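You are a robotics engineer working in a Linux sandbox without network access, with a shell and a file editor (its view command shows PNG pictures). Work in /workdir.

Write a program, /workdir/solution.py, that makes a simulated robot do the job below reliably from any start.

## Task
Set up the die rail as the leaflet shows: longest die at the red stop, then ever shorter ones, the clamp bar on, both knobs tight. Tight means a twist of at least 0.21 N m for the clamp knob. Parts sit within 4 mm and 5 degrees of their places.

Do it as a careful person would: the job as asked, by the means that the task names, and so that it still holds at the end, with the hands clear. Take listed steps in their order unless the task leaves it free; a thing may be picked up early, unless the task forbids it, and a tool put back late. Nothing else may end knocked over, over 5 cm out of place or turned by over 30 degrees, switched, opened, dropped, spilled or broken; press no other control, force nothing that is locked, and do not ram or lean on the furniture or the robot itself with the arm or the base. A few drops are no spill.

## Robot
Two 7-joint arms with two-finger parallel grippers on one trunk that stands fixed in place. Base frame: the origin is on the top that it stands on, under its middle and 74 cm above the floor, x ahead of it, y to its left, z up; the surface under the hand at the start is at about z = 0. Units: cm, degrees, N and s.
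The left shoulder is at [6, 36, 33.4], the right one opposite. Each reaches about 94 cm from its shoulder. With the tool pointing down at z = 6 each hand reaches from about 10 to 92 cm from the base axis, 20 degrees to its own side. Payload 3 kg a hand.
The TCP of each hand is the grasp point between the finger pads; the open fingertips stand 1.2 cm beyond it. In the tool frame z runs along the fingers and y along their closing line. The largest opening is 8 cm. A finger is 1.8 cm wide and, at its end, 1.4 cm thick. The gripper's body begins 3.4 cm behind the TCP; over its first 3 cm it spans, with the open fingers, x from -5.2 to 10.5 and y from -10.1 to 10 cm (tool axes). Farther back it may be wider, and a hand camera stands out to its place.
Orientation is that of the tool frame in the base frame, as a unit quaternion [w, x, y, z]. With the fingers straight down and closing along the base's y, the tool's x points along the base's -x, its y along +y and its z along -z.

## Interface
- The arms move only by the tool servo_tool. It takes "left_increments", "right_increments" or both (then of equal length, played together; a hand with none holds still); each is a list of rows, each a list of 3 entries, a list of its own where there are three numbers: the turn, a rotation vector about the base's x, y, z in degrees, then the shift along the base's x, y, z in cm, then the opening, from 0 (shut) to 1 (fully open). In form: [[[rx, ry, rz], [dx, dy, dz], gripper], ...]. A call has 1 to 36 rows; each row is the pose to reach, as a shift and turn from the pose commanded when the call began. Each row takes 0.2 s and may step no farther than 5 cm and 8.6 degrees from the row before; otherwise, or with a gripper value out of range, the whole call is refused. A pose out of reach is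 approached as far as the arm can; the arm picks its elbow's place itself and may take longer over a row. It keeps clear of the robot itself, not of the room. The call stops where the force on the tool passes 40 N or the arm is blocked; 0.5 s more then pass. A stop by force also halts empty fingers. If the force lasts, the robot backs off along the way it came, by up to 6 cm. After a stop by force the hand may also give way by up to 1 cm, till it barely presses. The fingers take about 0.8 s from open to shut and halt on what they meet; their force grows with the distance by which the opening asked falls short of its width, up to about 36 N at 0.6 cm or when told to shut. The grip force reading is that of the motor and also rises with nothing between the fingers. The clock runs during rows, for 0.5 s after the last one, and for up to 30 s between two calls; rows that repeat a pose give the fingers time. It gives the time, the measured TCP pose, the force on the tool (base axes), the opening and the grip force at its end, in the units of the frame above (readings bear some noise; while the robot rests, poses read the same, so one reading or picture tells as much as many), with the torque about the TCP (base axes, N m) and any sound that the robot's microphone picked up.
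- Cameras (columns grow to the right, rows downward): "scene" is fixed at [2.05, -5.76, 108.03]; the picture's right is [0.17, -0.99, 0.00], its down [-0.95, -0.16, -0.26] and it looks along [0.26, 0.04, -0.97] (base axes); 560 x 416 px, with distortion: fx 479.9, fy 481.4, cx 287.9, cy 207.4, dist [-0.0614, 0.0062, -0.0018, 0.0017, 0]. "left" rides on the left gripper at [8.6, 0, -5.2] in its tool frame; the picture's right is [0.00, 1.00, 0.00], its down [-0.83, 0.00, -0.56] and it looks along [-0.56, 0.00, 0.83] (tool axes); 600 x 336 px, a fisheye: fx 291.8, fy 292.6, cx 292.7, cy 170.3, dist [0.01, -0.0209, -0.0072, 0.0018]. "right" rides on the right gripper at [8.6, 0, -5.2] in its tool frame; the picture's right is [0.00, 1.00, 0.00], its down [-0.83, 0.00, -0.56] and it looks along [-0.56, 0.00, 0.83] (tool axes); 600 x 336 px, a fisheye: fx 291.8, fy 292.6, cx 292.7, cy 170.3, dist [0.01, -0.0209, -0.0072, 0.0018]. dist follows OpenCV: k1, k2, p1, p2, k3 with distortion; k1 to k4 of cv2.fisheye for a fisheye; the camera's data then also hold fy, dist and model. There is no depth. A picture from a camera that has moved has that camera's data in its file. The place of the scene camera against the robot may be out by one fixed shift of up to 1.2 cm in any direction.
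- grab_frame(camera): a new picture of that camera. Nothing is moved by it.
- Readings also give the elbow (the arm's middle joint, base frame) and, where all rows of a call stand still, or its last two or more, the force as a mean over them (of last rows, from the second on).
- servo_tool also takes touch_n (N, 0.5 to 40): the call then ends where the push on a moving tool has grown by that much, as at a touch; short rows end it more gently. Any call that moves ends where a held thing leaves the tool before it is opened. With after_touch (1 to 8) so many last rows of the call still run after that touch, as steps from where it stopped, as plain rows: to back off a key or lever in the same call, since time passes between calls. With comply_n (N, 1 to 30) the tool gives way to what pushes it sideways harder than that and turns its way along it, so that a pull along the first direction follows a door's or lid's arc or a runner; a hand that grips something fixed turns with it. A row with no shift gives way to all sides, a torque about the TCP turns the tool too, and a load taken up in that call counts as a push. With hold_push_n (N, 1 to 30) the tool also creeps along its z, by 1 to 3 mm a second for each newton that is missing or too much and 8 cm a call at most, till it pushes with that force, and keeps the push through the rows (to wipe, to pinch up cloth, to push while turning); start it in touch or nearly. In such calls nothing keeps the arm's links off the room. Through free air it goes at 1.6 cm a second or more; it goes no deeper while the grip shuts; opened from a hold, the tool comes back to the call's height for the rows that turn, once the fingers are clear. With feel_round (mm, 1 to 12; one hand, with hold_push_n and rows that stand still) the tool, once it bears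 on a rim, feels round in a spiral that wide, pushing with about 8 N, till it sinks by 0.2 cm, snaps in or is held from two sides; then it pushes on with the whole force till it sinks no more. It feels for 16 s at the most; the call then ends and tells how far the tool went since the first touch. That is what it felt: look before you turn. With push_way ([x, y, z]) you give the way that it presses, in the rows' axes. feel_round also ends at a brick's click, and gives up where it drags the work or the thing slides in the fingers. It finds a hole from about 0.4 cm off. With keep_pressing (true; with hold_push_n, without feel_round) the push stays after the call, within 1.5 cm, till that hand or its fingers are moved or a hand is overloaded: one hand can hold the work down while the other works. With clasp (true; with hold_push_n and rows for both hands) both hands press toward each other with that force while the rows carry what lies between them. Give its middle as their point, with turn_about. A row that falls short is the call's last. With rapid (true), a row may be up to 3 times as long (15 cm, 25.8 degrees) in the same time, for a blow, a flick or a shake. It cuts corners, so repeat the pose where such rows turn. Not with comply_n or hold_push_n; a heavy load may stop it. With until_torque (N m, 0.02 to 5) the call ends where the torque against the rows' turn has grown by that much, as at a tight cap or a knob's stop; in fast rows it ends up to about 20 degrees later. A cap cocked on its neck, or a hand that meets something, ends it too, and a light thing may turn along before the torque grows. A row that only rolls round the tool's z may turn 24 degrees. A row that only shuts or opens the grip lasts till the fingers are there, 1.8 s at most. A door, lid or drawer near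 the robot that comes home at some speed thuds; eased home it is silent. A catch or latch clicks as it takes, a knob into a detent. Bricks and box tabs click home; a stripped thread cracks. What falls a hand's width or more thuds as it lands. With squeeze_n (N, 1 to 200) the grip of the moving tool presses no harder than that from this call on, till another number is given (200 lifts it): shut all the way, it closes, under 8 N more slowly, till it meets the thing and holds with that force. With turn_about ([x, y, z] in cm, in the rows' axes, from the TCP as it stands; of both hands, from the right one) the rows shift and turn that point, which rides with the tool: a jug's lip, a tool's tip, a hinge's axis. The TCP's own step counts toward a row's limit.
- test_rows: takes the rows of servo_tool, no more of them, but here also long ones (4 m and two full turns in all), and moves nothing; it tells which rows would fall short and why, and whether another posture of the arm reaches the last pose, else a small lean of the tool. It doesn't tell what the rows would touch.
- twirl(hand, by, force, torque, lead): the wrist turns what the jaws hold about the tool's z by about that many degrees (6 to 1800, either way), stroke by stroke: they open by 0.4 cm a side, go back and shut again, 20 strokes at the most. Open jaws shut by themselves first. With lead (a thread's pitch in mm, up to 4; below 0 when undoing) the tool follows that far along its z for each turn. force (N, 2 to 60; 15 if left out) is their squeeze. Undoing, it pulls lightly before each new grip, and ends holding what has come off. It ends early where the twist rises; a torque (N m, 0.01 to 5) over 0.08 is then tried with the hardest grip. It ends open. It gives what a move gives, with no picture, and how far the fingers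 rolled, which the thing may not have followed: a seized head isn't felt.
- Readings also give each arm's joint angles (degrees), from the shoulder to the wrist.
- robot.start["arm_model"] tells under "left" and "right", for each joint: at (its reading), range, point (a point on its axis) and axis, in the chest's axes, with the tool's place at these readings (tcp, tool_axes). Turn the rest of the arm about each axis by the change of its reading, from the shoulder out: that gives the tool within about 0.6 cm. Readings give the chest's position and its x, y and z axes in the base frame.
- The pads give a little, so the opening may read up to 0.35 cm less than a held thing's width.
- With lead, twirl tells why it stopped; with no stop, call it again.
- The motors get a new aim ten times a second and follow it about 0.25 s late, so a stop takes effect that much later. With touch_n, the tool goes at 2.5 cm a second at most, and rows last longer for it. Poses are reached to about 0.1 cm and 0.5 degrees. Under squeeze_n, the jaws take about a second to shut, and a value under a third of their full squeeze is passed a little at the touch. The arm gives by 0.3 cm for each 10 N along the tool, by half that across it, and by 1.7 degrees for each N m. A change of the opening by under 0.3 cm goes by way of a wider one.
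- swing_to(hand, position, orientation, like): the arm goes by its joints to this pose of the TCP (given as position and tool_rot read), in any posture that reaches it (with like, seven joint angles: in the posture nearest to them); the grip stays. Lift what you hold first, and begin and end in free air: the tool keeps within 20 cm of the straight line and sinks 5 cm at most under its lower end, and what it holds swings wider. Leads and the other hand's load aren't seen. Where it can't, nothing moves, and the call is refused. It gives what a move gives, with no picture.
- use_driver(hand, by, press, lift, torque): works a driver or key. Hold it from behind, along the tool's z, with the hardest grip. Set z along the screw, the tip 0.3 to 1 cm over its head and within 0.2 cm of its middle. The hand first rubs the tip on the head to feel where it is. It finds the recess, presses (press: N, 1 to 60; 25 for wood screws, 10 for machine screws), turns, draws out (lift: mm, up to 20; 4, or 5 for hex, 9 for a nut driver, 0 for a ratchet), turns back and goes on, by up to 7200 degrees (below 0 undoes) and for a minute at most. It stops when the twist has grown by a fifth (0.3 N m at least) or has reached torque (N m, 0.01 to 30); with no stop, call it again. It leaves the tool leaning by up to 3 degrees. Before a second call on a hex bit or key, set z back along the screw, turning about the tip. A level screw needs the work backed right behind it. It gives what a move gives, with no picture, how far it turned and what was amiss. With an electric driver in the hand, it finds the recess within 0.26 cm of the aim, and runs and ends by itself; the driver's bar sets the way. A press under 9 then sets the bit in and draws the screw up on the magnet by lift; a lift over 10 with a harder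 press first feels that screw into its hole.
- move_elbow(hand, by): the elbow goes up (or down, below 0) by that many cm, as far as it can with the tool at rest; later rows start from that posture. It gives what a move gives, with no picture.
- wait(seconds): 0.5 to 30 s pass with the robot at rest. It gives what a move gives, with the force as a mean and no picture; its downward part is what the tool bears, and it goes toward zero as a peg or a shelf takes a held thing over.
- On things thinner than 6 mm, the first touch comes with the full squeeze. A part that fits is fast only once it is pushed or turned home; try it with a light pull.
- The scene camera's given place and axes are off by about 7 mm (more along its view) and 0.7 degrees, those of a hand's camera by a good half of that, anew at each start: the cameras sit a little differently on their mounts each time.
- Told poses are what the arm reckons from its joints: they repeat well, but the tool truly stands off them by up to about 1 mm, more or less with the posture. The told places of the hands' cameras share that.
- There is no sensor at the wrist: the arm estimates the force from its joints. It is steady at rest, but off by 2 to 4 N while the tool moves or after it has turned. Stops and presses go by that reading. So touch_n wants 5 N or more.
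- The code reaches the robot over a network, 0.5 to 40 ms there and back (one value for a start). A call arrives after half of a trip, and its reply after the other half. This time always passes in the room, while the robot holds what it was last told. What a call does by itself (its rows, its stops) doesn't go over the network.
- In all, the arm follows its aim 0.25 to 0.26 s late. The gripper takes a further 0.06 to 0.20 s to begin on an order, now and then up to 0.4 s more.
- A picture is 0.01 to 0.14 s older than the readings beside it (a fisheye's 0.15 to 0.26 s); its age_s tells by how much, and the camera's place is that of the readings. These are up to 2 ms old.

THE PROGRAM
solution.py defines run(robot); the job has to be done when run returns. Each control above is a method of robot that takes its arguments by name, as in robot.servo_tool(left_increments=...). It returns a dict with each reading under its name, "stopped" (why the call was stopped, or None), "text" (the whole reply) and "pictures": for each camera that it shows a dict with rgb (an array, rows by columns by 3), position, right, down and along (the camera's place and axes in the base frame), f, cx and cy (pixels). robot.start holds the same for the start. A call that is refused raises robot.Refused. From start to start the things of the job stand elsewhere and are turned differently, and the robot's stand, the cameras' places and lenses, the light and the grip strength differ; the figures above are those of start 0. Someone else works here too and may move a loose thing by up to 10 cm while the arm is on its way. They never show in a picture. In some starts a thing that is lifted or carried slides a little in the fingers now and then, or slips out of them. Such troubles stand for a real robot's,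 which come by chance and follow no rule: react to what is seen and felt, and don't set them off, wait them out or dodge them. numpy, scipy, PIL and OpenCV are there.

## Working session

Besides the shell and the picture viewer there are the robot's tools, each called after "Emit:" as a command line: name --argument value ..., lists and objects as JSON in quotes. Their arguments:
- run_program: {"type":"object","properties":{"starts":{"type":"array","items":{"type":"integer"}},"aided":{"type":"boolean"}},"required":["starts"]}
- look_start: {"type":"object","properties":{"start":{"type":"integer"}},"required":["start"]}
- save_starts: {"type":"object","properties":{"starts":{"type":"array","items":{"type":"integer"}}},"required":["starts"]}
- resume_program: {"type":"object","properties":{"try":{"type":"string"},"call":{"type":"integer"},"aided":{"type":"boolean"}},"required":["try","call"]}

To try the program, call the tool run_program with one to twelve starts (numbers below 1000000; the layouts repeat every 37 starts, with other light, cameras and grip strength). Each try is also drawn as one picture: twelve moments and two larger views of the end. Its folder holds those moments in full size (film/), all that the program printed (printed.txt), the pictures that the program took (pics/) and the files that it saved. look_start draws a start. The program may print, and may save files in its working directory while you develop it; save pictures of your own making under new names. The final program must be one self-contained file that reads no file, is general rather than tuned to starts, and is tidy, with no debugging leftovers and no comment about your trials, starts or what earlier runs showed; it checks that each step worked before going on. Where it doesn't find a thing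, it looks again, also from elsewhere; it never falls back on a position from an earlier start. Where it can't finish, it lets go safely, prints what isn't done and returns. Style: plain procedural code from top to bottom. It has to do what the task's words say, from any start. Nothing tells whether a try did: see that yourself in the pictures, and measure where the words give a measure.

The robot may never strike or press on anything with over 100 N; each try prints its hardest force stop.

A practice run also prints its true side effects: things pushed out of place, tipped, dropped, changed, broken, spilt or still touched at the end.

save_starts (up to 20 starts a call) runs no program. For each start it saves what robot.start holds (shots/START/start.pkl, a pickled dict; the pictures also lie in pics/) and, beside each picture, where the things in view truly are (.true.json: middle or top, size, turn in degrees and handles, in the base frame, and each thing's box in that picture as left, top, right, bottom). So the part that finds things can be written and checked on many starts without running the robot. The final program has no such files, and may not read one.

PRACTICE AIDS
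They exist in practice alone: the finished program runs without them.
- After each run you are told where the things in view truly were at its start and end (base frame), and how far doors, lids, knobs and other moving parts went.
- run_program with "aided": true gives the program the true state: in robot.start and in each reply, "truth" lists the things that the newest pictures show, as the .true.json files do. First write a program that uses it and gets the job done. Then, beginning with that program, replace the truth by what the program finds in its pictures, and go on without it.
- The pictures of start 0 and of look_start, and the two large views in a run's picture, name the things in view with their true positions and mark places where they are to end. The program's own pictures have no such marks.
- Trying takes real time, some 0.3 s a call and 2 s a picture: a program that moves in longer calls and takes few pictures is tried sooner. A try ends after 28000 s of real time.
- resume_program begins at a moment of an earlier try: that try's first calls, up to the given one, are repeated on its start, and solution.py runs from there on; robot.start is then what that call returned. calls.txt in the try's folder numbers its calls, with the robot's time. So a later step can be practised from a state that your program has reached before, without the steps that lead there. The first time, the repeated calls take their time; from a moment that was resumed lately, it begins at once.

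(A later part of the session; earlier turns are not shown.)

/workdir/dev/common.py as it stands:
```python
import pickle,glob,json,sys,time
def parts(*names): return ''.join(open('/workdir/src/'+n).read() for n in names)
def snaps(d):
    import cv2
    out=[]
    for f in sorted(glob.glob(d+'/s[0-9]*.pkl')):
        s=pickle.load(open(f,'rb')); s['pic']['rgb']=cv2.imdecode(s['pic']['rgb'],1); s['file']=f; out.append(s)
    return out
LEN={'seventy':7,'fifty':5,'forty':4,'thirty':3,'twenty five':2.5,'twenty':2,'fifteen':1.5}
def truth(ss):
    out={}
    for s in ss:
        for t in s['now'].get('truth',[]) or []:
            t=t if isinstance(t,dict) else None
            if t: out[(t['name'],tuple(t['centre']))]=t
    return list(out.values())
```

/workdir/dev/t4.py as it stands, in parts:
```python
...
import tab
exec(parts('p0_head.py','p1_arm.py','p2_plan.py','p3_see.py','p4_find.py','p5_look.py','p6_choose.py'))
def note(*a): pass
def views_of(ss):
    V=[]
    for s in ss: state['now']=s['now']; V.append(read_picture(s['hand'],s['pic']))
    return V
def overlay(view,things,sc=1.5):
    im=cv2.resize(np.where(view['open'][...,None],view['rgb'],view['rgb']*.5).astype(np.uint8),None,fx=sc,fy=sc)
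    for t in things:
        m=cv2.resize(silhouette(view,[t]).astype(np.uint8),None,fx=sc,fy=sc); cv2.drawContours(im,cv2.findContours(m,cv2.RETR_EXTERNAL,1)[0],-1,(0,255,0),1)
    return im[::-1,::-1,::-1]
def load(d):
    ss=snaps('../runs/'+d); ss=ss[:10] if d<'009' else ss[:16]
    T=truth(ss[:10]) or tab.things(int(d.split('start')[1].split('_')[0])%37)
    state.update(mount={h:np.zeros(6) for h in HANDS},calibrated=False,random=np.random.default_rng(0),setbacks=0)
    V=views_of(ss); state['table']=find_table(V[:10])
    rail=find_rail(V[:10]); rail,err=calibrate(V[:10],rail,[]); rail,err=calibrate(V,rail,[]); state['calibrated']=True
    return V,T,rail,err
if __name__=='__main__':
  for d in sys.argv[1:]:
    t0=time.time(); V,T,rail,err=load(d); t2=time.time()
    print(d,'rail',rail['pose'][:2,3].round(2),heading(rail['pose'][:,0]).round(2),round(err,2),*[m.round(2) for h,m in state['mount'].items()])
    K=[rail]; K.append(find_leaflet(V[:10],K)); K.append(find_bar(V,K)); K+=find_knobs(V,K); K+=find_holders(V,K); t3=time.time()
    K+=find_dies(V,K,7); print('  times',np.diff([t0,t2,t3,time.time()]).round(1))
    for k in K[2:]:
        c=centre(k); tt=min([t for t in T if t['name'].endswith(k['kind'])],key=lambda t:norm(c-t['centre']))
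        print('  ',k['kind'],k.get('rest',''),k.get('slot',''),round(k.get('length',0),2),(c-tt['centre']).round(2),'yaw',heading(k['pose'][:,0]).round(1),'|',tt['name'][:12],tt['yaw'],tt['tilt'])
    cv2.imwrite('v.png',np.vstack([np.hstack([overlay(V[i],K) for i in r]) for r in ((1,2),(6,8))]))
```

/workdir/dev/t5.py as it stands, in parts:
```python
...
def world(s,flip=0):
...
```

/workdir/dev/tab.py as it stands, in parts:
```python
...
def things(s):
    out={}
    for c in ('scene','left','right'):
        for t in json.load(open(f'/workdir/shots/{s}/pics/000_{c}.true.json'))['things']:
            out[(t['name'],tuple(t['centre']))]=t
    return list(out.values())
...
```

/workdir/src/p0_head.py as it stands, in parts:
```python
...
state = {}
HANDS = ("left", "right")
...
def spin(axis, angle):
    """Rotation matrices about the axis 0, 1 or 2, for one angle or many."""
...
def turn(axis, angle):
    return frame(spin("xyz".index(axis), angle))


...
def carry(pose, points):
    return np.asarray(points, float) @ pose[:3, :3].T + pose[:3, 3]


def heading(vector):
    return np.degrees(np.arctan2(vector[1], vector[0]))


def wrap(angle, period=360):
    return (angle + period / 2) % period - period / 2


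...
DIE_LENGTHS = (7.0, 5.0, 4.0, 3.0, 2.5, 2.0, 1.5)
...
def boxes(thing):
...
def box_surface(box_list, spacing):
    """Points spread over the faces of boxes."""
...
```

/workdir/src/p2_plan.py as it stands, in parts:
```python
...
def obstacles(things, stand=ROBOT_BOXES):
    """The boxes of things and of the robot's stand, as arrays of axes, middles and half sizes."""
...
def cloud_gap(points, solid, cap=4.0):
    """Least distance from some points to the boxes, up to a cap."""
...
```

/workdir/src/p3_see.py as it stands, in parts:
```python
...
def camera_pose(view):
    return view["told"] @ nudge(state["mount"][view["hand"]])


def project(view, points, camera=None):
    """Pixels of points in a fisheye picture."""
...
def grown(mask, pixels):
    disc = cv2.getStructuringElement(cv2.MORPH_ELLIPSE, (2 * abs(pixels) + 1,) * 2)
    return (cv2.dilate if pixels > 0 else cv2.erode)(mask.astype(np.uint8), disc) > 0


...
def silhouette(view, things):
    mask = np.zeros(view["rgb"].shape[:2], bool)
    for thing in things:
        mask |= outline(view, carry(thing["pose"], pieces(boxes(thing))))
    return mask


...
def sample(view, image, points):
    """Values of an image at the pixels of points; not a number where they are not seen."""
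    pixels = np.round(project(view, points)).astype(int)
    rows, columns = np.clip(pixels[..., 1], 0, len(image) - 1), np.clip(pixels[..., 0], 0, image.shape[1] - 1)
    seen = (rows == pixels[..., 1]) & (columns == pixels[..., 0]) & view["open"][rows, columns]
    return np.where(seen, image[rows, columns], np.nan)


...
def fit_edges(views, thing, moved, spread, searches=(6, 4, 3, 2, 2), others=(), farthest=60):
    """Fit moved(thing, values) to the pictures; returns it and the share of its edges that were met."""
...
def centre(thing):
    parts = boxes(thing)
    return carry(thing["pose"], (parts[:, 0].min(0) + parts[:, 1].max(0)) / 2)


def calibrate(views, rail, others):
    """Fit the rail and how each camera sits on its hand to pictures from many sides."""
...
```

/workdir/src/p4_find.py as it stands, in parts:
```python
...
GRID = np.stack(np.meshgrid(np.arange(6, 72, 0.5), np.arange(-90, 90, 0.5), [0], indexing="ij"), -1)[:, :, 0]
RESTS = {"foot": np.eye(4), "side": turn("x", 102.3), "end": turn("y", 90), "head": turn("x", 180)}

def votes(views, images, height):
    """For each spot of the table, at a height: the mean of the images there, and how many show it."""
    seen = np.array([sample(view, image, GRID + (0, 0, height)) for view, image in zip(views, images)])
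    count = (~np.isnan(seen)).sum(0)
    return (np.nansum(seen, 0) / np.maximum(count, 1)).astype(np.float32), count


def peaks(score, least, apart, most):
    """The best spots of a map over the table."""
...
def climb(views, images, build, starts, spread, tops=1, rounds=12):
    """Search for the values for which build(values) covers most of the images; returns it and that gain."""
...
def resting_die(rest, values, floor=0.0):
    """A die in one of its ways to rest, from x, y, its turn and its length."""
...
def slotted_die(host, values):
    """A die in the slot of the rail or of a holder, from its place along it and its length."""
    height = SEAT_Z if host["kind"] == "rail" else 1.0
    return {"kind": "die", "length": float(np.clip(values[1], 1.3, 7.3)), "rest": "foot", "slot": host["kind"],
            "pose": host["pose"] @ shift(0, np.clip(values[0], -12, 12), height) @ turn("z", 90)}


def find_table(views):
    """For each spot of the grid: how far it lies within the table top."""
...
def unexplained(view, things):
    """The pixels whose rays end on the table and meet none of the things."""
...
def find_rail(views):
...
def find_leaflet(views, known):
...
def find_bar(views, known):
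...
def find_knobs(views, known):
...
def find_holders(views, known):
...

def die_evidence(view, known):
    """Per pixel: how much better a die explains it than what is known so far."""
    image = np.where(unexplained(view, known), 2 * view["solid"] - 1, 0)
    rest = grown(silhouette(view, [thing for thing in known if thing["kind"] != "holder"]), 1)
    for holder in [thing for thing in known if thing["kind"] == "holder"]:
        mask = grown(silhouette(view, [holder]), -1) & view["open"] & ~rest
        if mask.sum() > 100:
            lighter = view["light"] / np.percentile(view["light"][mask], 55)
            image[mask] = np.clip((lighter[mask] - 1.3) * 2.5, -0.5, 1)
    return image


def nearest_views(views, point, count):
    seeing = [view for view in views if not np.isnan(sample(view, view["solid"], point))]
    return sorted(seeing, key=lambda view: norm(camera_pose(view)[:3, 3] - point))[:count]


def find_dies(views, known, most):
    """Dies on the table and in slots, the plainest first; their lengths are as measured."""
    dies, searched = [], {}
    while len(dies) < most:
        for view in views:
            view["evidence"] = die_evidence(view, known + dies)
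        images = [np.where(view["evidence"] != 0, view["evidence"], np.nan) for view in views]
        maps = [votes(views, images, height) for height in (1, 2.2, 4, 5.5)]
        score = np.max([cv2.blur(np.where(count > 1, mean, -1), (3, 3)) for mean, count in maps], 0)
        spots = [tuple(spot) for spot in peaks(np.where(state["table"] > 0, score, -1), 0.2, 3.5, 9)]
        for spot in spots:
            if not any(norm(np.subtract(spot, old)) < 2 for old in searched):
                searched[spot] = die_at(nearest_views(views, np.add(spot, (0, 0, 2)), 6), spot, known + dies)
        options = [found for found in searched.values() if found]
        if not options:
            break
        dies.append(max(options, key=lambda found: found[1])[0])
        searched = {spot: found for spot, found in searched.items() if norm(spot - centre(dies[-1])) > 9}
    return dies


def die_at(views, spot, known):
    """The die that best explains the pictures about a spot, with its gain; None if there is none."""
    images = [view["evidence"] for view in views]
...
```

Emit:
run_program --starts '[0,2,9,13,15,17,20,22,26,32,33,35]' --aided true

```text
start 0: the program ran to its end; ended at 63 s after 41 calls; force stops 0; side effects: none; picture: runs/010_start0/film.png
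truly, at the start (base frame, cm): seventy millimetre die middle [23.1, 32.1, 2.6], turned 118.0 degrees; fifty millimetre die middle [18.6, -34.5, 2.6], turned -110.0 degrees; forty millimetre die middle [26.9, 19.9, 2.6], turned 116.0 degrees; thirty millimetre die middle [27.3, -43.4, 2.6], turned -31.0 degrees; twenty five millimetre die middle [26.3, -21.9, 1.3], turned 157.0 degrees; twenty millimetre die middle [21.2, 44.7, 1.0], turned 1.0 degrees; fifteen millimetre die middle [48.7, -36.1, 2.6], turned -167.0 degrees; clamp bar middle [15.1, -2.4, 0.5], turned 83.0 degrees; clamp knob middle [45.0, 7.1, 1.2], turned -91.0 degrees; clamp knob middle [46.1, -11.9, 1.2], turned 72.0 degrees; die leaflet middle [61.3, 5.6, 13.3], turned -94.0 degrees; die holder middle [35.0, 33.5, 1.1], turned -90.0 degrees; die holder middle [35.0, -33.5, 1.1], turned -90.0 degrees
truly, at the end (base frame, cm): seventy millimetre die middle [23.1, 32.1, 2.6], turned 118.0 degrees; fifty millimetre die middle [18.6, -34.5, 2.6], turned -110.0 degrees; forty millimetre die middle [26.9, 19.9, 2.6], turned 116.0 degrees; thirty millimetre die middle [27.3, -43.4, 2.6], turned -31.0 degrees; twenty five millimetre die middle [26.3, -21.9, 1.3], turned 157.0 degrees; twenty millimetre die middle [21.2, 44.7, 1.0], turned 1.0 degrees; fifteen millimetre die middle [48.7, -36.1, 2.6], turned -167.0 degrees; clamp bar middle [15.1, -2.4, 0.5], turned 83.0 degrees; clamp knob middle [45.0, 7.1, 1.2], turned -91.0 degrees; clamp knob middle [46.1, -11.9, 1.2], turned 72.0 degrees; die holder middle [35.0, -33.5, 1.1], turned -90.0 degrees; die leaflet middle [61.3, 5.6, 13.3], turned -94.0 degrees

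start 2: the program ran to its end; ended at 68 s after 42 calls; force stops 0; side effects: none; picture: runs/010_start2/film.png
truly, at the start (base frame, cm): seventy millimetre die middle [32.3, 39.0, 3.6], turned -82.0 degrees; fifty millimetre die middle [42.9, -25.8, 1.3], turned -30.0 degrees; forty millimetre die middle [39.3, 20.4, 2.6], turned 56.0 degrees; thirty millimetre die middle [40.9, -36.8, 2.6], turned -4.0 degrees; twenty five millimetre die middle [28.5, -22.8, 2.6], turned -166.0 degrees; twenty millimetre die middle [44.8, 42.7, 2.6], turned -55.0 degrees; fifteen millimetre die middle [24.7, -35.0, 2.6], turned 44.0 degrees; clamp bar middle [23.2, -4.7, 0.5], turned -91.0 degrees; clamp knob middle [46.1, 2.7, 1.2], turned -138.0 degrees; clamp knob middle [41.7, -15.9, 1.2], turned -124.0 degrees; die leaflet middle [64.4, -4.8, 13.3], turned -82.0 degrees; die holder middle [32.5, 38.0, 1.1], turned -82.0 degrees; die holder middle [35.0, -33.5, 1.1], turned -90.0 degrees
truly, at the end (base frame, cm): seventy millimetre die middle [32.3, 39.0, 3.6], turned -82.0 degrees; fifty millimetre die middle [42.9, -25.8, 1.3], turned -30.0 degrees; forty millimetre die middle [39.3, 20.4, 2.6], turned 56.0 degrees; thirty millimetre die middle [40.9, -36.8, 2.6], turned -4.0 degrees; twenty five millimetre die middle [28.5, -22.8, 2.6], turned -166.0 degrees; twenty millimetre die middle [44.8, 42.7, 2.6], turned -55.0 degrees; fifteen millimetre die middle [24.7, -35.0, 2.6], turned 44.0 degrees; clamp bar middle [23.2, -4.7, 0.5], turned -91.0 degrees; clamp knob middle [46.1, 2.7, 1.2], turned -138.0 degrees; clamp knob middle [41.7, -15.9, 1.2], turned -124.0 degrees; die holder middle [32.5, 38.0, 1.1], turned -82.0 degrees

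start 9: the program ran to its end; ended at 71 s after 42 calls; force stops 0; side effects: none; picture: runs/010_start9/film.png
truly, at the start (base frame, cm): seventy millimetre die middle [24.8, 34.4, 2.6], turned -87.0 degrees; fifty millimetre die middle [47.8, -15.5, 3.6], turned -90.0 degrees; forty millimetre die middle [34.7, 32.4, 3.6], turned -103.0 degrees; thirty millimetre die middle [31.4, -45.0, 2.6], turned 112.0 degrees; twenty five millimetre die middle [33.8, -20.1, 2.6], turned 77.0 degrees; twenty millimetre die middle [38.4, 48.0, 3.6], turned -103.0 degrees; fifteen millimetre die middle [36.8, -32.1, 2.6], turned -153.0 degrees; clamp bar middle [23.7, 9.0, 0.5], turned -97.0 degrees; clamp knob middle [42.2, 4.6, 1.2], turned -84.0 degrees; clamp knob middle [41.9, -4.8, 1.2], turned -180.0 degrees; die leaflet middle [64.0, -1.5, 13.3], turned -83.0 degrees; die holder middle [47.8, -18.0, 1.1], turned -90.0 degrees; die holder middle [36.4, 39.7, 1.1], turned -103.0 degrees
truly, at the end (base frame, cm): seventy millimetre die middle [24.8, 34.4, 2.6], turned -87.0 degrees; fifty millimetre die middle [47.8, -15.5, 3.6], turned -90.0 degrees; forty millimetre die middle [34.7, 32.4, 3.6], turned -103.0 degrees; thirty millimetre die middle [31.4, -45.0, 2.6], turned 112.0 degrees; twenty five millimetre die middle [33.8, -20.1, 2.6], turned 77.0 degrees; twenty millimetre die middle [38.4, 48.0, 3.6], turned -103.0 degrees; fifteen millimetre die middle [36.8, -32.1, 2.6], turned -153.0 degrees; clamp bar middle [23.7, 9.0, 0.5], turned -97.0 degrees; clamp knob middle [42.2, 4.6, 1.2], turned -84.0 degrees; clamp knob middle [41.9, -4.8, 1.2], turned -180.0 degrees; die holder middle [36.4, 39.7, 1.1], turned -103.0 degrees
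not all dies are to be seen

start 13: the program ran to its end; ended at 77 s after 42 calls; force stops 0; side effects: none; picture: runs/010_start13/film.png
truly, at the start (base frame, cm): seventy millimetre die middle [33.1, 44.5, 1.3], turned 58.0 degrees; fifty millimetre die middle [15.2, -11.9, 2.6], turned -28.0 degrees; forty millimetre die middle [42.5, 33.0, 3.6], turned -85.0 degrees; thirty millimetre die middle [22.2, -24.4, 2.6], turned 109.0 degrees; twenty five millimetre die middle [22.4, -8.6, 2.6], turned -173.0 degrees; twenty millimetre die middle [29.3, 53.5, 2.6], turned -147.0 degrees; fifteen millimetre die middle [28.4, -15.7, 2.6], turned 9.0 degrees; clamp bar middle [17.9, 17.6, 0.5], turned 88.0 degrees; clamp knob middle [40.6, 19.2, 1.2], turned 153.0 degrees; clamp knob middle [48.5, -1.0, 1.2], turned -50.0 degrees; die leaflet middle [67.5, 7.2, 13.3], turned -93.0 degrees; die holder middle [41.8, 40.5, 1.1], turned -85.0 degrees
truly, at the end (base frame, cm): seventy millimetre die middle [33.1, 44.5, 1.3], turned 58.0 degrees; fifty millimetre die middle [15.2, -11.9, 2.6], turned -28.0 degrees; forty millimetre die middle [42.5, 33.0, 3.6], turned -85.0 degrees; thirty millimetre die middle [22.2, -24.4, 2.6], turned 109.0 degrees; twenty five millimetre die middle [22.4, -8.6, 2.6], turned -173.0 degrees; twenty millimetre die middle [29.3, 53.5, 2.6], turned -147.0 degrees; fifteen millimetre die middle [28.4, -15.7, 2.6], turned 9.0 degrees; clamp bar middle [17.9, 17.6, 0.5], turned 88.0 degrees; clamp knob middle [40.6, 19.2, 1.2], turned 153.0 degrees; clamp knob middle [48.5, -1.0, 1.2], turned -50.0 degrees; die holder middle [41.8, 40.5, 1.1], turned -85.0 degrees; die leaflet middle [67.5, 7.2, 13.3], turned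 -93.0 degrees

start 15: the program ran to its end; ended at 71 s after 44 calls; force stops 0; side effects: none; picture: runs/010_start15/film.png
truly, at the start (base frame, cm): seventy millimetre die middle [15.2, 22.5, 2.6], turned 112.0 degrees; fifty millimetre die middle [23.8, -33.1, 1.3], turned -102.0 degrees; forty millimetre die middle [24.9, 9.4, 2.6], turned -12.0 degrees; thirty millimetre die middle [37.2, -57.0, 2.6], turned 50.0 degrees; twenty five millimetre die middle [24.7, -26.4, 2.6], turned -109.0 degrees; twenty millimetre die middle [29.2, 46.6, 1.0], turned 14.0 degrees; fifteen millimetre die middle [25.9, -38.3, 2.6], turned 0.0 degrees; clamp bar middle [14.9, -6.9, 0.5], turned -105.0 degrees; clamp knob middle [42.7, 10.3, 1.2], turned -166.0 degrees; clamp knob middle [43.0, -13.8, 1.2], turned 140.0 degrees; die leaflet middle [61.2, 1.4, 13.3], turned -102.0 degrees; die holder middle [35.0, -38.5, 1.1], turned -90.0 degrees; die holder middle [33.5, 29.6, 1.1], turned -88.0 degrees
truly, at the end (base frame, cm): seventy millimetre die middle [15.2, 22.5, 2.6], turned 112.0 degrees; fifty millimetre die middle [23.8, -33.1, 1.3], turned -102.0 degrees; forty millimetre die middle [24.9, 9.4, 2.6], turned -12.0 degrees; thirty millimetre die middle [37.2, -57.0, 2.6], turned 50.0 degrees; twenty five millimetre die middle [24.7, -26.4, 2.6], turned -109.0 degrees; twenty millimetre die middle [29.2, 46.6, 1.0], turned 14.0 degrees; fifteen millimetre die middle [25.9, -38.3, 2.6], turned 0.0 degrees; clamp bar middle [14.9, -6.9, 0.5], turned -105.0 degrees; clamp knob middle [42.7, 10.3, 1.2], turned -166.0 degrees; clamp knob middle [43.0, -13.8, 1.2], turned 140.0 degrees; die holder middle [33.5, 29.6, 1.1], turned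 -88.0 degrees; die leaflet middle [61.2, 1.4, 13.3], turned -102.0 degrees

start 17: the program ran to its end; ended at 64 s after 41 calls; force stops 0; side effects: none; picture: runs/010_start17/film.png
truly, at the start (base frame, cm): seventy millimetre die middle [40.3, 35.1, 1.3], turned -71.0 degrees; fifty millimetre die middle [33.7, -33.7, 2.6], turned -144.0 degrees; forty millimetre die middle [45.5, 18.3, 2.6], turned 80.0 degrees; thirty millimetre die middle [41.3, -46.0, 3.6], turned -94.0 degrees; twenty millimetre die middle [37.9, 50.2, 2.6], turned -128.0 degrees; fifteen millimetre die middle [41.7, -40.7, 3.6], turned -94.0 degrees; clamp knob middle [45.5, 1.6, 1.2], turned -102.0 degrees; clamp knob middle [40.8, -4.7, 1.2], turned 94.0 degrees; die leaflet middle [60.0, 8.9, 13.3], turned -94.0 degrees; die holder middle [42.0, -37.0, 1.1], turned -94.0 degrees; die holder middle [32.4, 32.7, 1.1], turned -83.0 degrees
truly, at the end (base frame, cm): seventy millimetre die middle [40.3, 35.1, 1.3], turned -71.0 degrees; fifty millimetre die middle [33.7, -33.7, 2.6], turned -144.0 degrees; forty millimetre die middle [45.5, 18.3, 2.6], turned 80.0 degrees; thirty millimetre die middle [41.3, -46.0, 3.6], turned -94.0 degrees; twenty five millimetre die middle [24.8, -21.0, 2.6], turned 47.0 degrees; twenty millimetre die middle [37.9, 50.2, 2.6], turned -128.0 degrees; fifteen millimetre die middle [41.7, -40.7, 3.6], turned -94.0 degrees; clamp bar middle [12.8, 2.9, 0.5], turned 108.0 degrees; clamp knob middle [45.5, 1.6, 1.2], turned -102.0 degrees; clamp knob middle [40.8, -4.7, 1.2], turned 94.0 degrees; die holder middle [42.0, -37.0, 1.1], turned -94.0 degrees

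start 20: the program ran to its end; ended at 66 s after 41 calls; force stops 0; side effects: none; picture: runs/010_start20/film.png
truly, at the start (base frame, cm): seventy millimetre die middle [22.4, 28.5, 2.6], turned -98.0 degrees; fifty millimetre die middle [39.9, -28.0, 3.6], turned -116.0 degrees; forty millimetre die middle [43.3, 21.0, 2.6], turned 0.0 degrees; thirty millimetre die middle [21.7, -35.5, 1.3], turned -78.0 degrees; twenty five millimetre die middle [13.5, -21.5, 2.6], turned 28.0 degrees; twenty millimetre die middle [43.8, 44.3, 2.6], turned -97.0 degrees; fifteen millimetre die middle [21.6, -25.2, 2.6], turned 165.0 degrees; clamp bar middle [21.2, 1.8, 0.5], turned 103.0 degrees; clamp knob middle [46.0, 15.0, 1.2], turned 52.0 degrees; clamp knob middle [43.6, -5.9, 1.2], turned -113.0 degrees; die leaflet middle [67.5, 4.5, 13.3], turned -93.0 degrees; die holder middle [38.8, -30.3, 1.1], turned -116.0 degrees; die holder middle [35.0, 33.5, 1.1], turned -90.0 degrees
truly, at the end (base frame, cm): seventy millimetre die middle [22.4, 28.5, 2.6], turned -98.0 degrees; fifty millimetre die middle [39.9, -28.0, 3.6], turned -116.0 degrees; forty millimetre die middle [43.3, 21.0, 2.6], turned 0.0 degrees; thirty millimetre die middle [21.7, -35.5, 1.3], turned -78.0 degrees; twenty five millimetre die middle [13.5, -21.5, 2.6], turned 28.0 degrees; twenty millimetre die middle [43.8, 44.3, 2.6], turned -97.0 degrees; fifteen millimetre die middle [21.6, -25.2, 2.6], turned 165.0 degrees; clamp bar middle [21.2, 1.8, 0.5], turned 103.0 degrees; clamp knob middle [46.0, 15.0, 1.2], turned 52.0 degrees; clamp knob middle [43.6, -5.9, 1.2], turned -113.0 degrees; die holder middle [38.8, -30.3, 1.1], turned -116.0 degrees; die leaflet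 middle [67.5, 4.5, 13.3], turned -93.0 degrees
not all dies are to be seen

start 22: the program ran to its end; ended at 67 s after 42 calls; force stops 0; side effects: none; picture: runs/010_start22/film.png
truly, at the start (base frame, cm): seventy millimetre die middle [43.5, 35.6, 3.6], turned -80.0 degrees; fifty millimetre die middle [32.7, -30.1, 2.6], turned 164.0 degrees; forty millimetre die middle [37.3, 11.0, 2.6], turned -103.0 degrees; thirty millimetre die middle [21.5, -27.2, 1.3], turned 144.0 degrees; twenty five millimetre die middle [22.7, -19.8, 2.6], turned -25.0 degrees; twenty millimetre die middle [42.9, 51.7, 1.3], turned -57.0 degrees; fifteen millimetre die middle [41.5, -27.4, 3.6], turned -96.0 degrees; clamp bar middle [16.6, -3.5, 0.5], turned -96.0 degrees; clamp knob middle [44.8, 11.8, 1.2], turned -162.0 degrees; clamp knob middle [38.6, 0.9, 1.2], turned -57.0 degrees; die leaflet middle [60.2, 9.8, 13.3], turned -89.0 degrees; die holder middle [43.7, 34.6, 1.1], turned -80.0 degrees; die holder middle [41.9, -23.7, 1.1], turned -96.0 degrees
truly, at the end (base frame, cm): seventy millimetre die middle [43.5, 35.6, 3.6], turned -80.0 degrees; fifty millimetre die middle [32.7, -30.1, 2.6], turned 164.0 degrees; forty millimetre die middle [37.3, 11.0, 2.6], turned -103.0 degrees; thirty millimetre die middle [21.5, -27.2, 1.3], turned 144.0 degrees; twenty five millimetre die middle [22.7, -19.8, 2.6], turned -25.0 degrees; twenty millimetre die middle [42.9, 51.7, 1.3], turned -57.0 degrees; fifteen millimetre die middle [41.5, -27.4, 3.6], turned -96.0 degrees; clamp bar middle [16.6, -3.5, 0.5], turned -96.0 degrees; clamp knob middle [44.8, 11.8, 1.2], turned -162.0 degrees; clamp knob middle [38.6, 0.9, 1.2], turned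 -57.0 degrees; die holder middle [43.7, 34.6, 1.1], turned -80.0 degrees; die leaflet middle [60.2, 9.8, 13.3], turned -89.0 degrees

start 26: the program ran to its end; ended at 75 s after 41 calls; force stops 0; side effects: none; picture: runs/010_start26/film.png
truly, at the start (base frame, cm): seventy millimetre die middle [14.4, 12.0, 2.6], turned -1.0 degrees; fifty millimetre die middle [16.9, -47.1, 2.6], turned 171.0 degrees; forty millimetre die middle [23.6, -1.0, 2.6], turned 176.0 degrees; thirty millimetre die middle [29.8, -69.3, 2.6], turned 84.0 degrees; twenty five millimetre die middle [25.2, -48.8, 2.6], turned -24.0 degrees; twenty millimetre die middle [25.0, 24.4, 2.6], turned -138.0 degrees; fifteen millimetre die middle [43.3, -63.1, 2.6], turned -46.0 degrees; clamp bar middle [21.0, -25.6, 0.5], turned -97.0 degrees; clamp knob middle [41.8, -16.6, 1.2], turned -97.0 degrees; clamp knob middle [40.2, -23.4, 1.2], turned -118.0 degrees; die leaflet middle [65.6, -16.1, 13.3], turned -91.0 degrees
truly, at the end (base frame, cm): seventy millimetre die middle [14.4, 12.0, 2.6], turned -1.0 degrees; fifty millimetre die middle [16.9, -47.1, 2.6], turned 171.0 degrees; forty millimetre die middle [23.6, -1.0, 2.6], turned 176.0 degrees; thirty millimetre die middle [29.8, -69.3, 2.6], turned 84.0 degrees; twenty five millimetre die middle [25.2, -48.8, 2.6], turned -24.0 degrees; twenty millimetre die middle [25.0, 24.4, 2.6], turned -138.0 degrees; fifteen millimetre die middle [43.3, -63.1, 2.6], turned -46.0 degrees; clamp bar middle [21.0, -25.6, 0.5], turned -97.0 degrees; clamp knob middle [41.8, -16.6, 1.2], turned -97.0 degrees; clamp knob middle [40.2, -23.4, 1.2], turned -118.0 degrees; die holder middle [35.0, -53.5, 1.1],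 turned -90.0 degrees
not all dies are to be seen

start 32: the program ran to its end; ended at 68 s after 42 calls; force stops 0; side effects: none; picture: runs/010_start32/film.png
truly, at the start (base frame, cm): seventy millimetre die middle [40.2, 37.8, 3.6], turned -72.0 degrees; fifty millimetre die middle [21.5, -25.8, 2.6], turned 160.0 degrees; forty millimetre die middle [20.4, 24.5, 1.3], turned 30.0 degrees; thirty millimetre die middle [39.9, -51.8, 1.3], turned 174.0 degrees; twenty five millimetre die middle [38.7, -16.2, 2.6], turned 142.0 degrees; twenty millimetre die middle [19.0, 29.9, 1.0], turned 42.0 degrees; fifteen millimetre die middle [26.6, -36.2, 2.6], turned -134.0 degrees; clamp bar middle [21.6, 0.8, 0.5], turned -91.0 degrees; clamp knob middle [48.1, 18.7, 1.2], turned 103.0 degrees; clamp knob middle [44.3, 6.2, 1.2], turned -104.0 degrees; die leaflet middle [65.1, -1.5, 13.3], turned -85.0 degrees; die holder middle [40.5, 36.9, 1.1], turned -72.0 degrees; die holder middle [39.7, -36.2, 1.1], turned -64.0 degrees
truly, at the end (base frame, cm): seventy millimetre die middle [40.2, 37.8, 3.6], turned -72.0 degrees; fifty millimetre die middle [21.5, -25.8, 2.6], turned 160.0 degrees; forty millimetre die middle [20.4, 24.5, 1.3], turned 30.0 degrees; thirty millimetre die middle [39.9, -51.8, 1.3], turned 174.0 degrees; twenty five millimetre die middle [38.7, -16.2, 2.6], turned 142.0 degrees; twenty millimetre die middle [19.0, 29.9, 1.0], turned 42.0 degrees; fifteen millimetre die middle [26.6, -36.2, 2.6], turned -134.0 degrees; clamp bar middle [21.6, 0.8, 0.5], turned -91.0 degrees; clamp knob middle [48.1, 18.7, 1.2], turned 103.0 degrees; clamp knob middle [44.3, 6.2, 1.2], turned -104.0 degrees; die holder middle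 [40.5, 36.9, 1.1], turned -72.0 degrees
not all dies are to be seen

start 33: the program ran to its end; ended at 67 s after 42 calls; force stops 0; side effects: none; picture: runs/010_start33/film.png
truly, at the start (base frame, cm): seventy millimetre die middle [24.7, 38.0, 3.6], turned -108.0 degrees; fifty millimetre die middle [17.2, -23.1, 1.3], turned 160.0 degrees; forty millimetre die middle [48.9, 12.1, 2.6], turned 33.0 degrees; thirty millimetre die middle [32.9, -49.8, 2.6], turned -121.0 degrees; twenty five millimetre die middle [25.8, -24.3, 1.3], turned -85.0 degrees; twenty millimetre die middle [40.8, 43.8, 2.6], turned 86.0 degrees; fifteen millimetre die middle [37.1, -36.5, 3.6], turned -77.0 degrees; clamp bar middle [12.9, 1.9, 0.5], turned 78.0 degrees; clamp knob middle [48.6, -0.6, 1.2], turned -11.0 degrees; clamp knob middle [44.9, -14.1, 1.2], turned 60.0 degrees; die leaflet middle [65.4, -7.6, 13.3], turned -89.0 degrees; die holder middle [36.3, -32.8, 1.1], turned -77.0 degrees; die holder middle [24.4, 37.0, 1.1], turned -108.0 degrees
truly, at the end (base frame, cm): seventy millimetre die middle [24.7, 38.0, 3.6], turned -108.0 degrees; fifty millimetre die middle [17.2, -23.1, 1.3], turned 160.0 degrees; forty millimetre die middle [48.9, 12.1, 2.6], turned 33.0 degrees; thirty millimetre die middle [32.9, -49.8, 2.6], turned -121.0 degrees; twenty five millimetre die middle [25.8, -24.3, 1.3], turned -85.0 degrees; twenty millimetre die middle [40.8, 43.8, 2.6], turned 86.0 degrees; fifteen millimetre die middle [37.1, -36.5, 3.6], turned -77.0 degrees; clamp bar middle [12.9, 1.9, 0.5], turned 78.0 degrees; clamp knob middle [48.6, -0.6, 1.2], turned -11.0 degrees; clamp knob middle [44.9, -14.1, 1.2], turned 60.0 degrees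; die holder middle [24.4, 37.0, 1.1], turned -108.0 degrees
not all dies are to be seen

start 35: the program ran to its end; ended at 79 s after 42 calls; force stops 0; side effects: none; picture: runs/010_start35/film.png
truly, at the start (base frame, cm): seventy millimetre die middle [21.1, 59.0, 2.6], turned -87.0 degrees; fifty millimetre die middle [25.7, -8.0, 2.6], turned 51.0 degrees; forty millimetre die middle [40.8, 44.1, 2.6], turned -141.0 degrees; thirty millimetre die middle [25.5, -25.9, 2.6], turned 80.0 degrees; twenty five millimetre die middle [28.0, -0.2, 2.6], turned -126.0 degrees; twenty millimetre die middle [28.6, 67.3, 2.6], turned -82.0 degrees; fifteen millimetre die middle [18.0, -3.4, 2.6], turned -79.0 degrees; clamp bar middle [24.9, 23.0, 0.5], turned 85.0 degrees; clamp knob middle [43.6, 33.4, 1.2], turned 96.0 degrees; clamp knob middle [40.2, 12.5, 1.2], turned 57.0 degrees; die leaflet middle [65.1, 30.2, 13.3], turned -87.0 degrees; die holder middle [35.0, 53.5, 1.1], turned -90.0 degrees; die holder middle [35.0, -13.5, 1.1], turned -90.0 degrees
truly, at the end (base frame, cm): seventy millimetre die middle [21.1, 59.0, 2.6], turned -87.0 degrees; fifty millimetre die middle [25.7, -8.0, 2.6], turned 51.0 degrees; forty millimetre die middle [40.8, 44.1, 2.6], turned -141.0 degrees; thirty millimetre die middle [25.5, -25.9, 2.6], turned 80.0 degrees; twenty five millimetre die middle [28.0, -0.2, 2.6], turned -126.0 degrees; twenty millimetre die middle [28.6, 67.3, 2.6], turned -82.0 degrees; fifteen millimetre die middle [18.0, -3.4, 2.6], turned -79.0 degrees; clamp bar middle [24.9, 23.0, 0.5], turned 85.0 degrees; clamp knob middle [43.6, 33.4, 1.2], turned 96.0 degrees; clamp knob middle [40.2, 12.5, 1.2], turned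 57.0 degrees; die holder middle [35.0, 53.5, 1.1], turned -90.0 degrees; die leaflet middle [65.1, 30.2, 13.3], turned -87.0 degrees
not all dies are to be seen
```

```bash
cd /workdir/dev; cat > t6.py <<'E'
from t4 import *
import t4
# crops of each true die in the nearest views, with the solid map
d=sys.argv[1]; ss=snaps('../runs/'+d); V,T,rail,err=load(d); V=V+views_of(ss[16:])
rows=[]
for t in T:
    if not t['name'].endswith('die'): continue
    vs=nearest_views(V,np.array(t['centre']),7); row=[]
    for v in vs:
        p=project(v,np.array(t['centre'])).round().astype(int)
        c=cv2.getRectSubPix(v['rgb'],(64,64),(float(p[0]),float(p[1]))); s=cv2.getRectSubPix(v['solid'].astype(np.float32),(64,64),(float(p[0]),float(p[1])))
        row.append(np.hstack([c,np.dstack([s*255]*3)]))
    rows.append(np.hstack(row+[row[0]*0]*(7-len(row))))
cv2.imwrite('v.png',cv2.resize(np.vstack(rows)[...,::-1].clip(0,255).astype(np.uint8),None,fx=1.8,fy=1.8))
E
python3 t6.py 010_start33
```

```text
(no output)
```

View /workdir/dev/v.png

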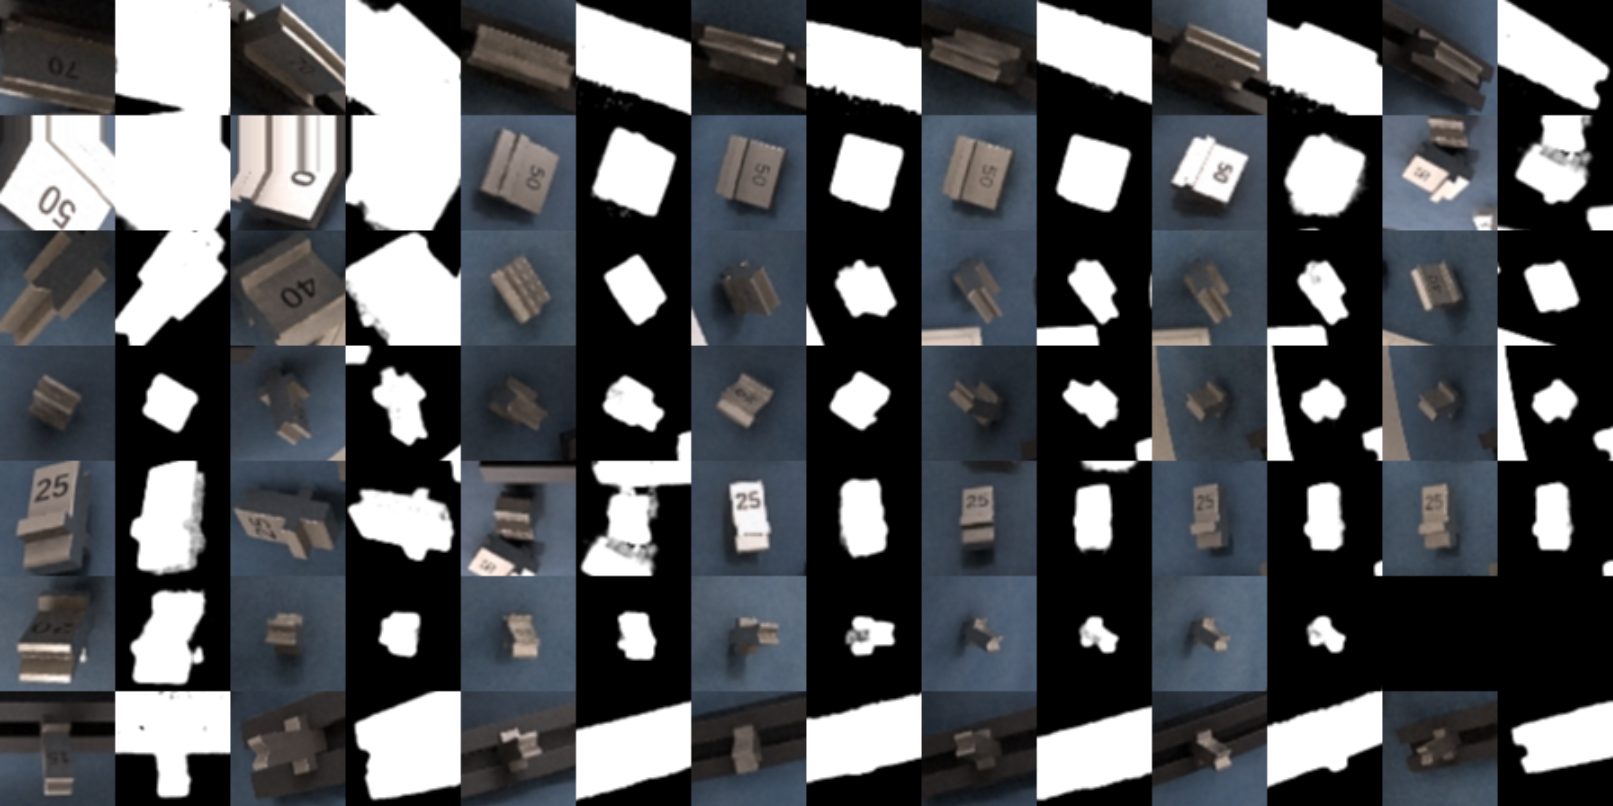

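```bash
cd /workdir/src; python3 - <<'E'
p='p4_find.py'; s=open(p).read()
i=s.index("def die_evidence"); 
s=s[:i]+'''def die_evidence(view, known):
    """Per pixel: how much better a die explains it than what is known so far."""
    image = np.where(unexplained(view, known), 2 * view["solid"] - 1, 0)
    rest = grown(silhouette(view, [thing for thing in known if thing["kind"] != "holder"]), 1)
    for holder in [thing for thing in known if thing["kind"] == "holder"]:
        mask = grown(silhouette(view, [holder]), -1) & view["open"] & ~rest
        if mask.sum() > 100:
            lighter = view["light"] / np.percentile(view["light"][mask], 55)
            image[mask] = np.clip((lighter[mask] - 1.3) * 2.5, -0.2, 1)
    return np.where(view["open"] & ~grown(view["solid"] > 0.3, 1), -4, image)


def nearest_views(views, point, count):
    seeing = [view for view in views if not np.isnan(sample(view, view["solid"], point))]
    return sorted(seeing, key=lambda view: norm(camera_pose(view)[:3, 3] - point))[:count]


def find_dies(views, known, most):
    """Dies on the table and in slots, the plainest first; their lengths are as measured."""
    dies, searched = [], {}
    while len(dies) < most:
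        for view in views:
            view["evidence"] = die_evidence(view, known + dies)
        maps = [votes(views, [view["evidence"] for view in views], height) for height in (0.8, 1.7, 3, 4.4, 5.6)]
        score = np.max([cv2.blur(mean * count, (2, 2)) for mean, count in maps], 0)
        for spot in peaks(np.where(state["table"] > 0, score, 0), 1.2, 3.5, most + 3 - len(dies)):
            if not any(norm(spot - old) < 2 for old in searched):
                searched[tuple(spot)] = die_at(nearest_views(views, spot + (0, 0, 3), 7), spot, known + dies)
        options = [found for found in searched.values() if found]
        if not options:
            break
        dies.append(max(options, key=lambda found: found[1])[0])
        searched = {spot: found for spot, found in searched.items() if norm(spot - centre(dies[-1])) > 9}
    for die in dies:
        others = known + [other for other in dies if other is not die]
        die.update(fit_edges(nearest_views(views, centre(die), 7), die, slid, (0.3, 0.3, 4, 0.3), (3, 2, 2), others)[0])
    return dies


def die_at(views, spot, known):
    """The die that best explains the pictures about a spot, and how well; None if there is none."""
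    weights = [min(norm(camera_pose(view)[:3, 3] - spot) / 40, 1) ** 2 for view in views]
    images = [view["evidence"] * weight for view, weight in zip(views, weights)]
    options = []
    for rest in RESTS:
        starts = [(*(spot[:2] + spin(2, angle)[:2, :2] @ off), angle, length)
                  for length, off in ((1.7, (0, 0)), (2.5, (0, 1)), (2.5, (0, -1)), (4, (0, 0)), (6, (1, 0)), (6, (-1, 0)))
                  for angle in range(0, 180 if rest == "foot" else 360, 20)]
        options.append(climb(views, images, lambda values: resting_die(rest, values), starts, (0.7, 0.7, 14, 0.7), 2))
    solid = obstacles(known)
    options = [(die, gain) for die, gain in options
               if cloud_gap(carry(die["pose"], box_surface(boxes(die), 1)), solid) > -0.4]
    for host in [thing for thing in known if thing["kind"] in ("holder", "rail")]:
        across, along, _ = carry(inv(host["pose"]), spot)
        if abs(across) < 3 and abs(along) < 14:
            starts = [(along + off, length) for off in range(-3, 4) for length in DIE_LENGTHS]
            options.append(climb(views, images, lambda values: slotted_die(host, values), starts, (0.5, 0.5), 2))
    if not options:
        return None
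    die, gain = max(options, key=lambda option: option[1])
    masks = [silhouette(view, [die]) for view in views]
    telling = sum(np.minimum(np.abs(image[mask]), weight).sum() for image, mask, weight in zip(images, masks, weights))
    return (die, gain * (gain / telling) ** 2) if gain > max(0.4 * telling, 150) else None
'''
s=s.replace(''', "end": turn("y", 90), "head": turn("x", 180)}''',''', "end": turn("y", 90)}''')
open(p,'w').write(s)
E
cd ../dev; python3 - <<'E'
s=open('t4.py').read()
i=s.index("def load")
s=s[:i]+'''def load(d):
    ss=snaps('../runs/'+d); n=min(len(ss),16+2); ss=ss[:10] if d<'009' else ss[:n]
    T=truth(ss[:10]) or tab.things(int(d.split('start')[1].split('_')[0])%37)
    state.update(mount={h:np.zeros(6) for h in HANDS},calibrated=False,random=np.random.default_rng(0),setbacks=0)
    V=views_of(ss[:16]); state['table']=find_table(V[:10])
    rail=find_rail(V[:10]); rail,err=calibrate(V[:10],rail,[]); rail,err=calibrate(V,rail,[]); state['calibrated']=True
    return V+views_of(ss[16:]),T,rail,err
if __name__=='__main__':
  for d in sys.argv[1:]:
    t0=time.time(); V,T,rail,err=load(d); t2=time.time()
    K=[rail]; K.append(find_leaflet(V[:10],K)); K.append(find_bar(V[:16],K)); K+=find_knobs(V[:16],K); K+=find_holders(V[:16],K); t3=time.time()
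    K+=find_dies(V,K,7); E=[]; out=[]
    for k in K[2:]:
        c=centre(k); tt=min([t for t in T if t['name'].endswith(k['kind'])],key=lambda t:norm(c-t['centre'])); e=c-tt['centre']; E.append(e)
        dl=k['length']-LEN[tt['name'].replace(' millimetre die','')] if k['kind']=='die' else 0
        dy=wrap(heading(k['pose'][:,0])-tt['yaw']+(90 if k['kind'] in('bar','holder') else 0),60 if k['kind']=='knob' else 90 if k.get('rest') in('side','end') else 180) if k.get('rest')!='end' else 0
        bad=norm(e[:2])>0.25 or abs(e[2])>0.2 or abs(dl)>0.15 or abs(dy)>3
        if bad: out.append(f"   {k['kind']} {k.get('rest','')} {k.get('slot','')} L{k.get('length',0):.2f} {e.round(2)} dyaw {dy:.1f} | {tt['name'][:12]} t{tt['tilt']}")
    print(d,'rail',rail['pose'][:2,3].round(2),round(err,2),'n',[sum(k['kind']==n for k in K) for n in('die','knob','holder')],'bias',np.median(E,0)[:2].round(2),'t',np.diff([t0,t2,t3,time.time()]).round()); [print(o) for o in out]
    cv2.imwrite('v.png',np.vstack([np.hstack([overlay(V[i],K) for i in r]) for r in ((1,2),(6,8))]))
'''
open('t4.py','w').write(s)
E
cat > par.sh <<'E'
#!/bin/bash
# par.sh script args... : split args over two processes
export OMP_NUM_THREADS=1 OPENBLAS_NUM_THREADS=1
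s=$1; shift; A=(); B=(); i=0
for a in "$@"; do if ((i++%2)); then B+=($a); else A+=($a); fi; done
python3 $s "${A[@]}" > a.txt 2>&1 & python3 $s "${B[@]}" > b.txt 2>&1; wait; cat a.txt b.txt
E
chmod +x par.sh; ./par.sh t4.py $(cd ../runs; ls -d 010_*)
```

```text
010_start0 rail [3.391e+01 2.000e-02] 0.26 n [6, 2, 2] bias [-0.05 -0.03] t [ 2.  4. 10.]
   knob   L0.00 [-0.07 -0.04  0.  ] dyaw 5.8 | clamp knob t0
   die foot  L3.50 [-0.13  0.25  0.  ] dyaw 0.7 | forty millim t0
   die foot  L2.30 [-0.01 -0.03  0.  ] dyaw -55.5 | thirty milli t0
   die side  L1.51 [-0.18  0.2   0.34] dyaw -1.1 | twenty milli t90
010_start15 rail [33.97 -4.99] 0.24 n [7, 2, 2] bias [-0.02 -0.02] t [ 2.  4. 10.]
   die foot  L4.99 [-0.31  1.02  0.  ] dyaw 0.2 | seventy mill t0
   die foot  L3.04 [-0.25  0.08  0.  ] dyaw 13.2 | forty millim t0
   die foot  L2.10 [-0.23 -0.18  0.  ] dyaw -73.8 | thirty milli t0
   die side  L1.55 [ 0.16 -0.06  0.34] dyaw 19.8 | twenty milli t90
   die foot  L1.68 [-0.1  -0.31  0.  ] dyaw -0.5 | twenty five  t0
010_start2 rail [33.93  0.08] 0.38 n [7, 2, 2] bias [-0.04  0.02] t [ 2.  4. 11.]
   die foot  L1.95 [-0.16 -0.19  0.  ] dyaw 66.9 | forty millim t0
   die foot  L2.70 [-0.06 -0.03  0.  ] dyaw -32.4 | thirty milli t0
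   die foot  L1.42 [0.03 0.07 0.  ] dyaw -3.0 | fifteen mill t0
   die foot holder L1.23 [-0.26  2.92  0.  ] dyaw 0.3 | seventy mill t0
010_start22 rail [28.95  0.03] 0.3 n [7, 2, 2] bias [0.03 0.03] t [ 2.  4. 10.]
   die foot  L2.92 [0.11 0.57 0.  ] dyaw 0.3 | forty millim t0
   die foot  L2.25 [ 0.04 -0.09  0.  ] dyaw -12.8 | twenty five  t0
010_start32 rail [33.95  0.11] 0.29 n [7, 2, 2] bias [-0.01 -0.02] t [ 2.  4. 11.]
   die side  L1.68 [ 0.08 -0.25  0.34] dyaw -36.6 | twenty milli t90
010_start35 rail [33.97 19.86] 0.47 n [7, 2, 2] bias [-0.07 -0.12] t [ 2.  4. 11.]
   knob   L0.00 [ 0.1  -0.22  0.  ] dyaw -4.1 | clamp knob t0
   die foot  L3.09 [-0.24 -0.32  0.  ] dyaw 3.6 | forty millim t0
   die foot  L2.41 [-0.07  0.16  0.  ] dyaw 74.7 | fifty millim t0
   die foot  L4.75 [0.16 0.88 0.  ] dyaw 0.3 | seventy mill t0
   die foot  L1.67 [-0.08  0.05  0.  ] dyaw -33.9 | twenty five  t0
   die foot  L2.02 [-0.19 -0.07  0.  ] dyaw 64.4 | thirty milli t0
   die foot  L1.22 [-1.13 -1.29  0.  ] dyaw 2.7 | fifty millim t0
010_start13 rail [33.93 10.07] 0.35 n [7, 2, 2] bias [-0.01  0.07] t [ 2.  4. 12.]
   die side  L6.64 [0.04 0.4  0.04] dyaw 0.3 | seventy mill t102
   die foot  L4.81 [0.01 0.02 0.  ] dyaw -0.3 | fifty millim t0
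   die foot  L1.77 [-0.05  0.18  0.  ] dyaw 10.0 | twenty milli t0
010_start17 rail [33.92  0.11] 0.3 n [7, 2, 2] bias [-0.05  0.1 ] t [ 2.  4. 10.]
   die side  L6.53 [ 0.03 -0.07  0.04] dyaw 0.2 | seventy mill t102
   die foot  L3.96 [-0.36 -0.25  0.  ] dyaw -8.1 | fifty millim t0
   die foot  L2.00 [-0.05 -0.04  0.  ] dyaw 1.0 | twenty five  t0
   die foot  L1.71 [-0.01  0.21  0.  ] dyaw 9.4 | twenty milli t0
010_start20 rail [33.88  0.07] 0.33 n [6, 2, 2] bias [-0.09  0.07] t [ 2.  4. 10.]
   die foot  L2.16 [-0.16  0.1   0.  ] dyaw -59.0 | forty millim t0
010_start26 rail [ 33.91 -20.07] 0.3 n [7, 2, 2] bias [-0.09 -0.1 ] t [2. 4. 9.]
   knob   L0.00 [-0.2  -0.22  0.  ] dyaw -0.7 | clamp knob t0
   die foot  L6.29 [-0.09 -0.03  0.  ] dyaw -0.3 | seventy mill t0
   die foot  L1.88 [-0.1  0.   0. ] dyaw 4.4 | twenty milli t0
   die foot  L2.65 [-0.1 -0.1  0. ] dyaw 1.3 | thirty milli t0
   die foot  L1.29 [-0.09 -0.02  0.  ] dyaw -1.1 | fifteen mill t0
010_start33 rail [3.393e+01 3.000e-02] 0.3 n [7, 2, 2] bias [-0.05  0.02] t [ 2.  3. 12.]
   die foot  L1.89 [-0.3  -0.15  0.  ] dyaw 73.2 | thirty milli t0
   die foot holder L2.72 [0.67 2.02 0.  ] dyaw 1.1 | seventy mill t0
   die foot  L1.54 [0.01 0.13 0.  ] dyaw -4.6 | twenty milli t0
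010_start9 rail [33.94  5.09] 0.3 n [7, 2, 2] bias [-0.07  0.07] t [ 2.  4. 11.]
```

```bash
cd /workdir/dev; cat > t6.py <<'E'
from t4 import *
import t5
d=sys.argv[1]; V,T,rail,err=load(d)
W=[k for k in t5.world(int(d.split('start')[1])%37) if k['kind']=='die']
rows=[]
for k in W:
    vs=nearest_views(V,centre(k),7); row=[]
    for v in vs:
        p=project(v,centre(k)).round().astype(int); p=(float(p[0]),float(p[1]))
        c=cv2.resize(cv2.getRectSubPix(v['rgb'],(65,65),p),None,fx=2,fy=2); s=cv2.resize(np.dstack([cv2.getRectSubPix(v['solid'].astype(np.float32),(65,65),p)*255]*3),None,fx=2,fy=2)
        m=cv2.resize(cv2.getRectSubPix(silhouette(v,[k]).astype(np.uint8),(65,65),p),None,fx=2,fy=2); cv2.drawContours(s,cv2.findContours(m,cv2.RETR_EXTERNAL,1)[0],-1,(255,0,0),1)
        row.append(np.hstack([c,s]))
    rows.append(np.hstack(row+[row[0]*0]*(7-len(row))))
cv2.imwrite('v.png',np.vstack(rows)[...,::-1].clip(0,255).astype(np.uint8))
E
python3 t6.py 010_start35
```

```text
(no output)
```

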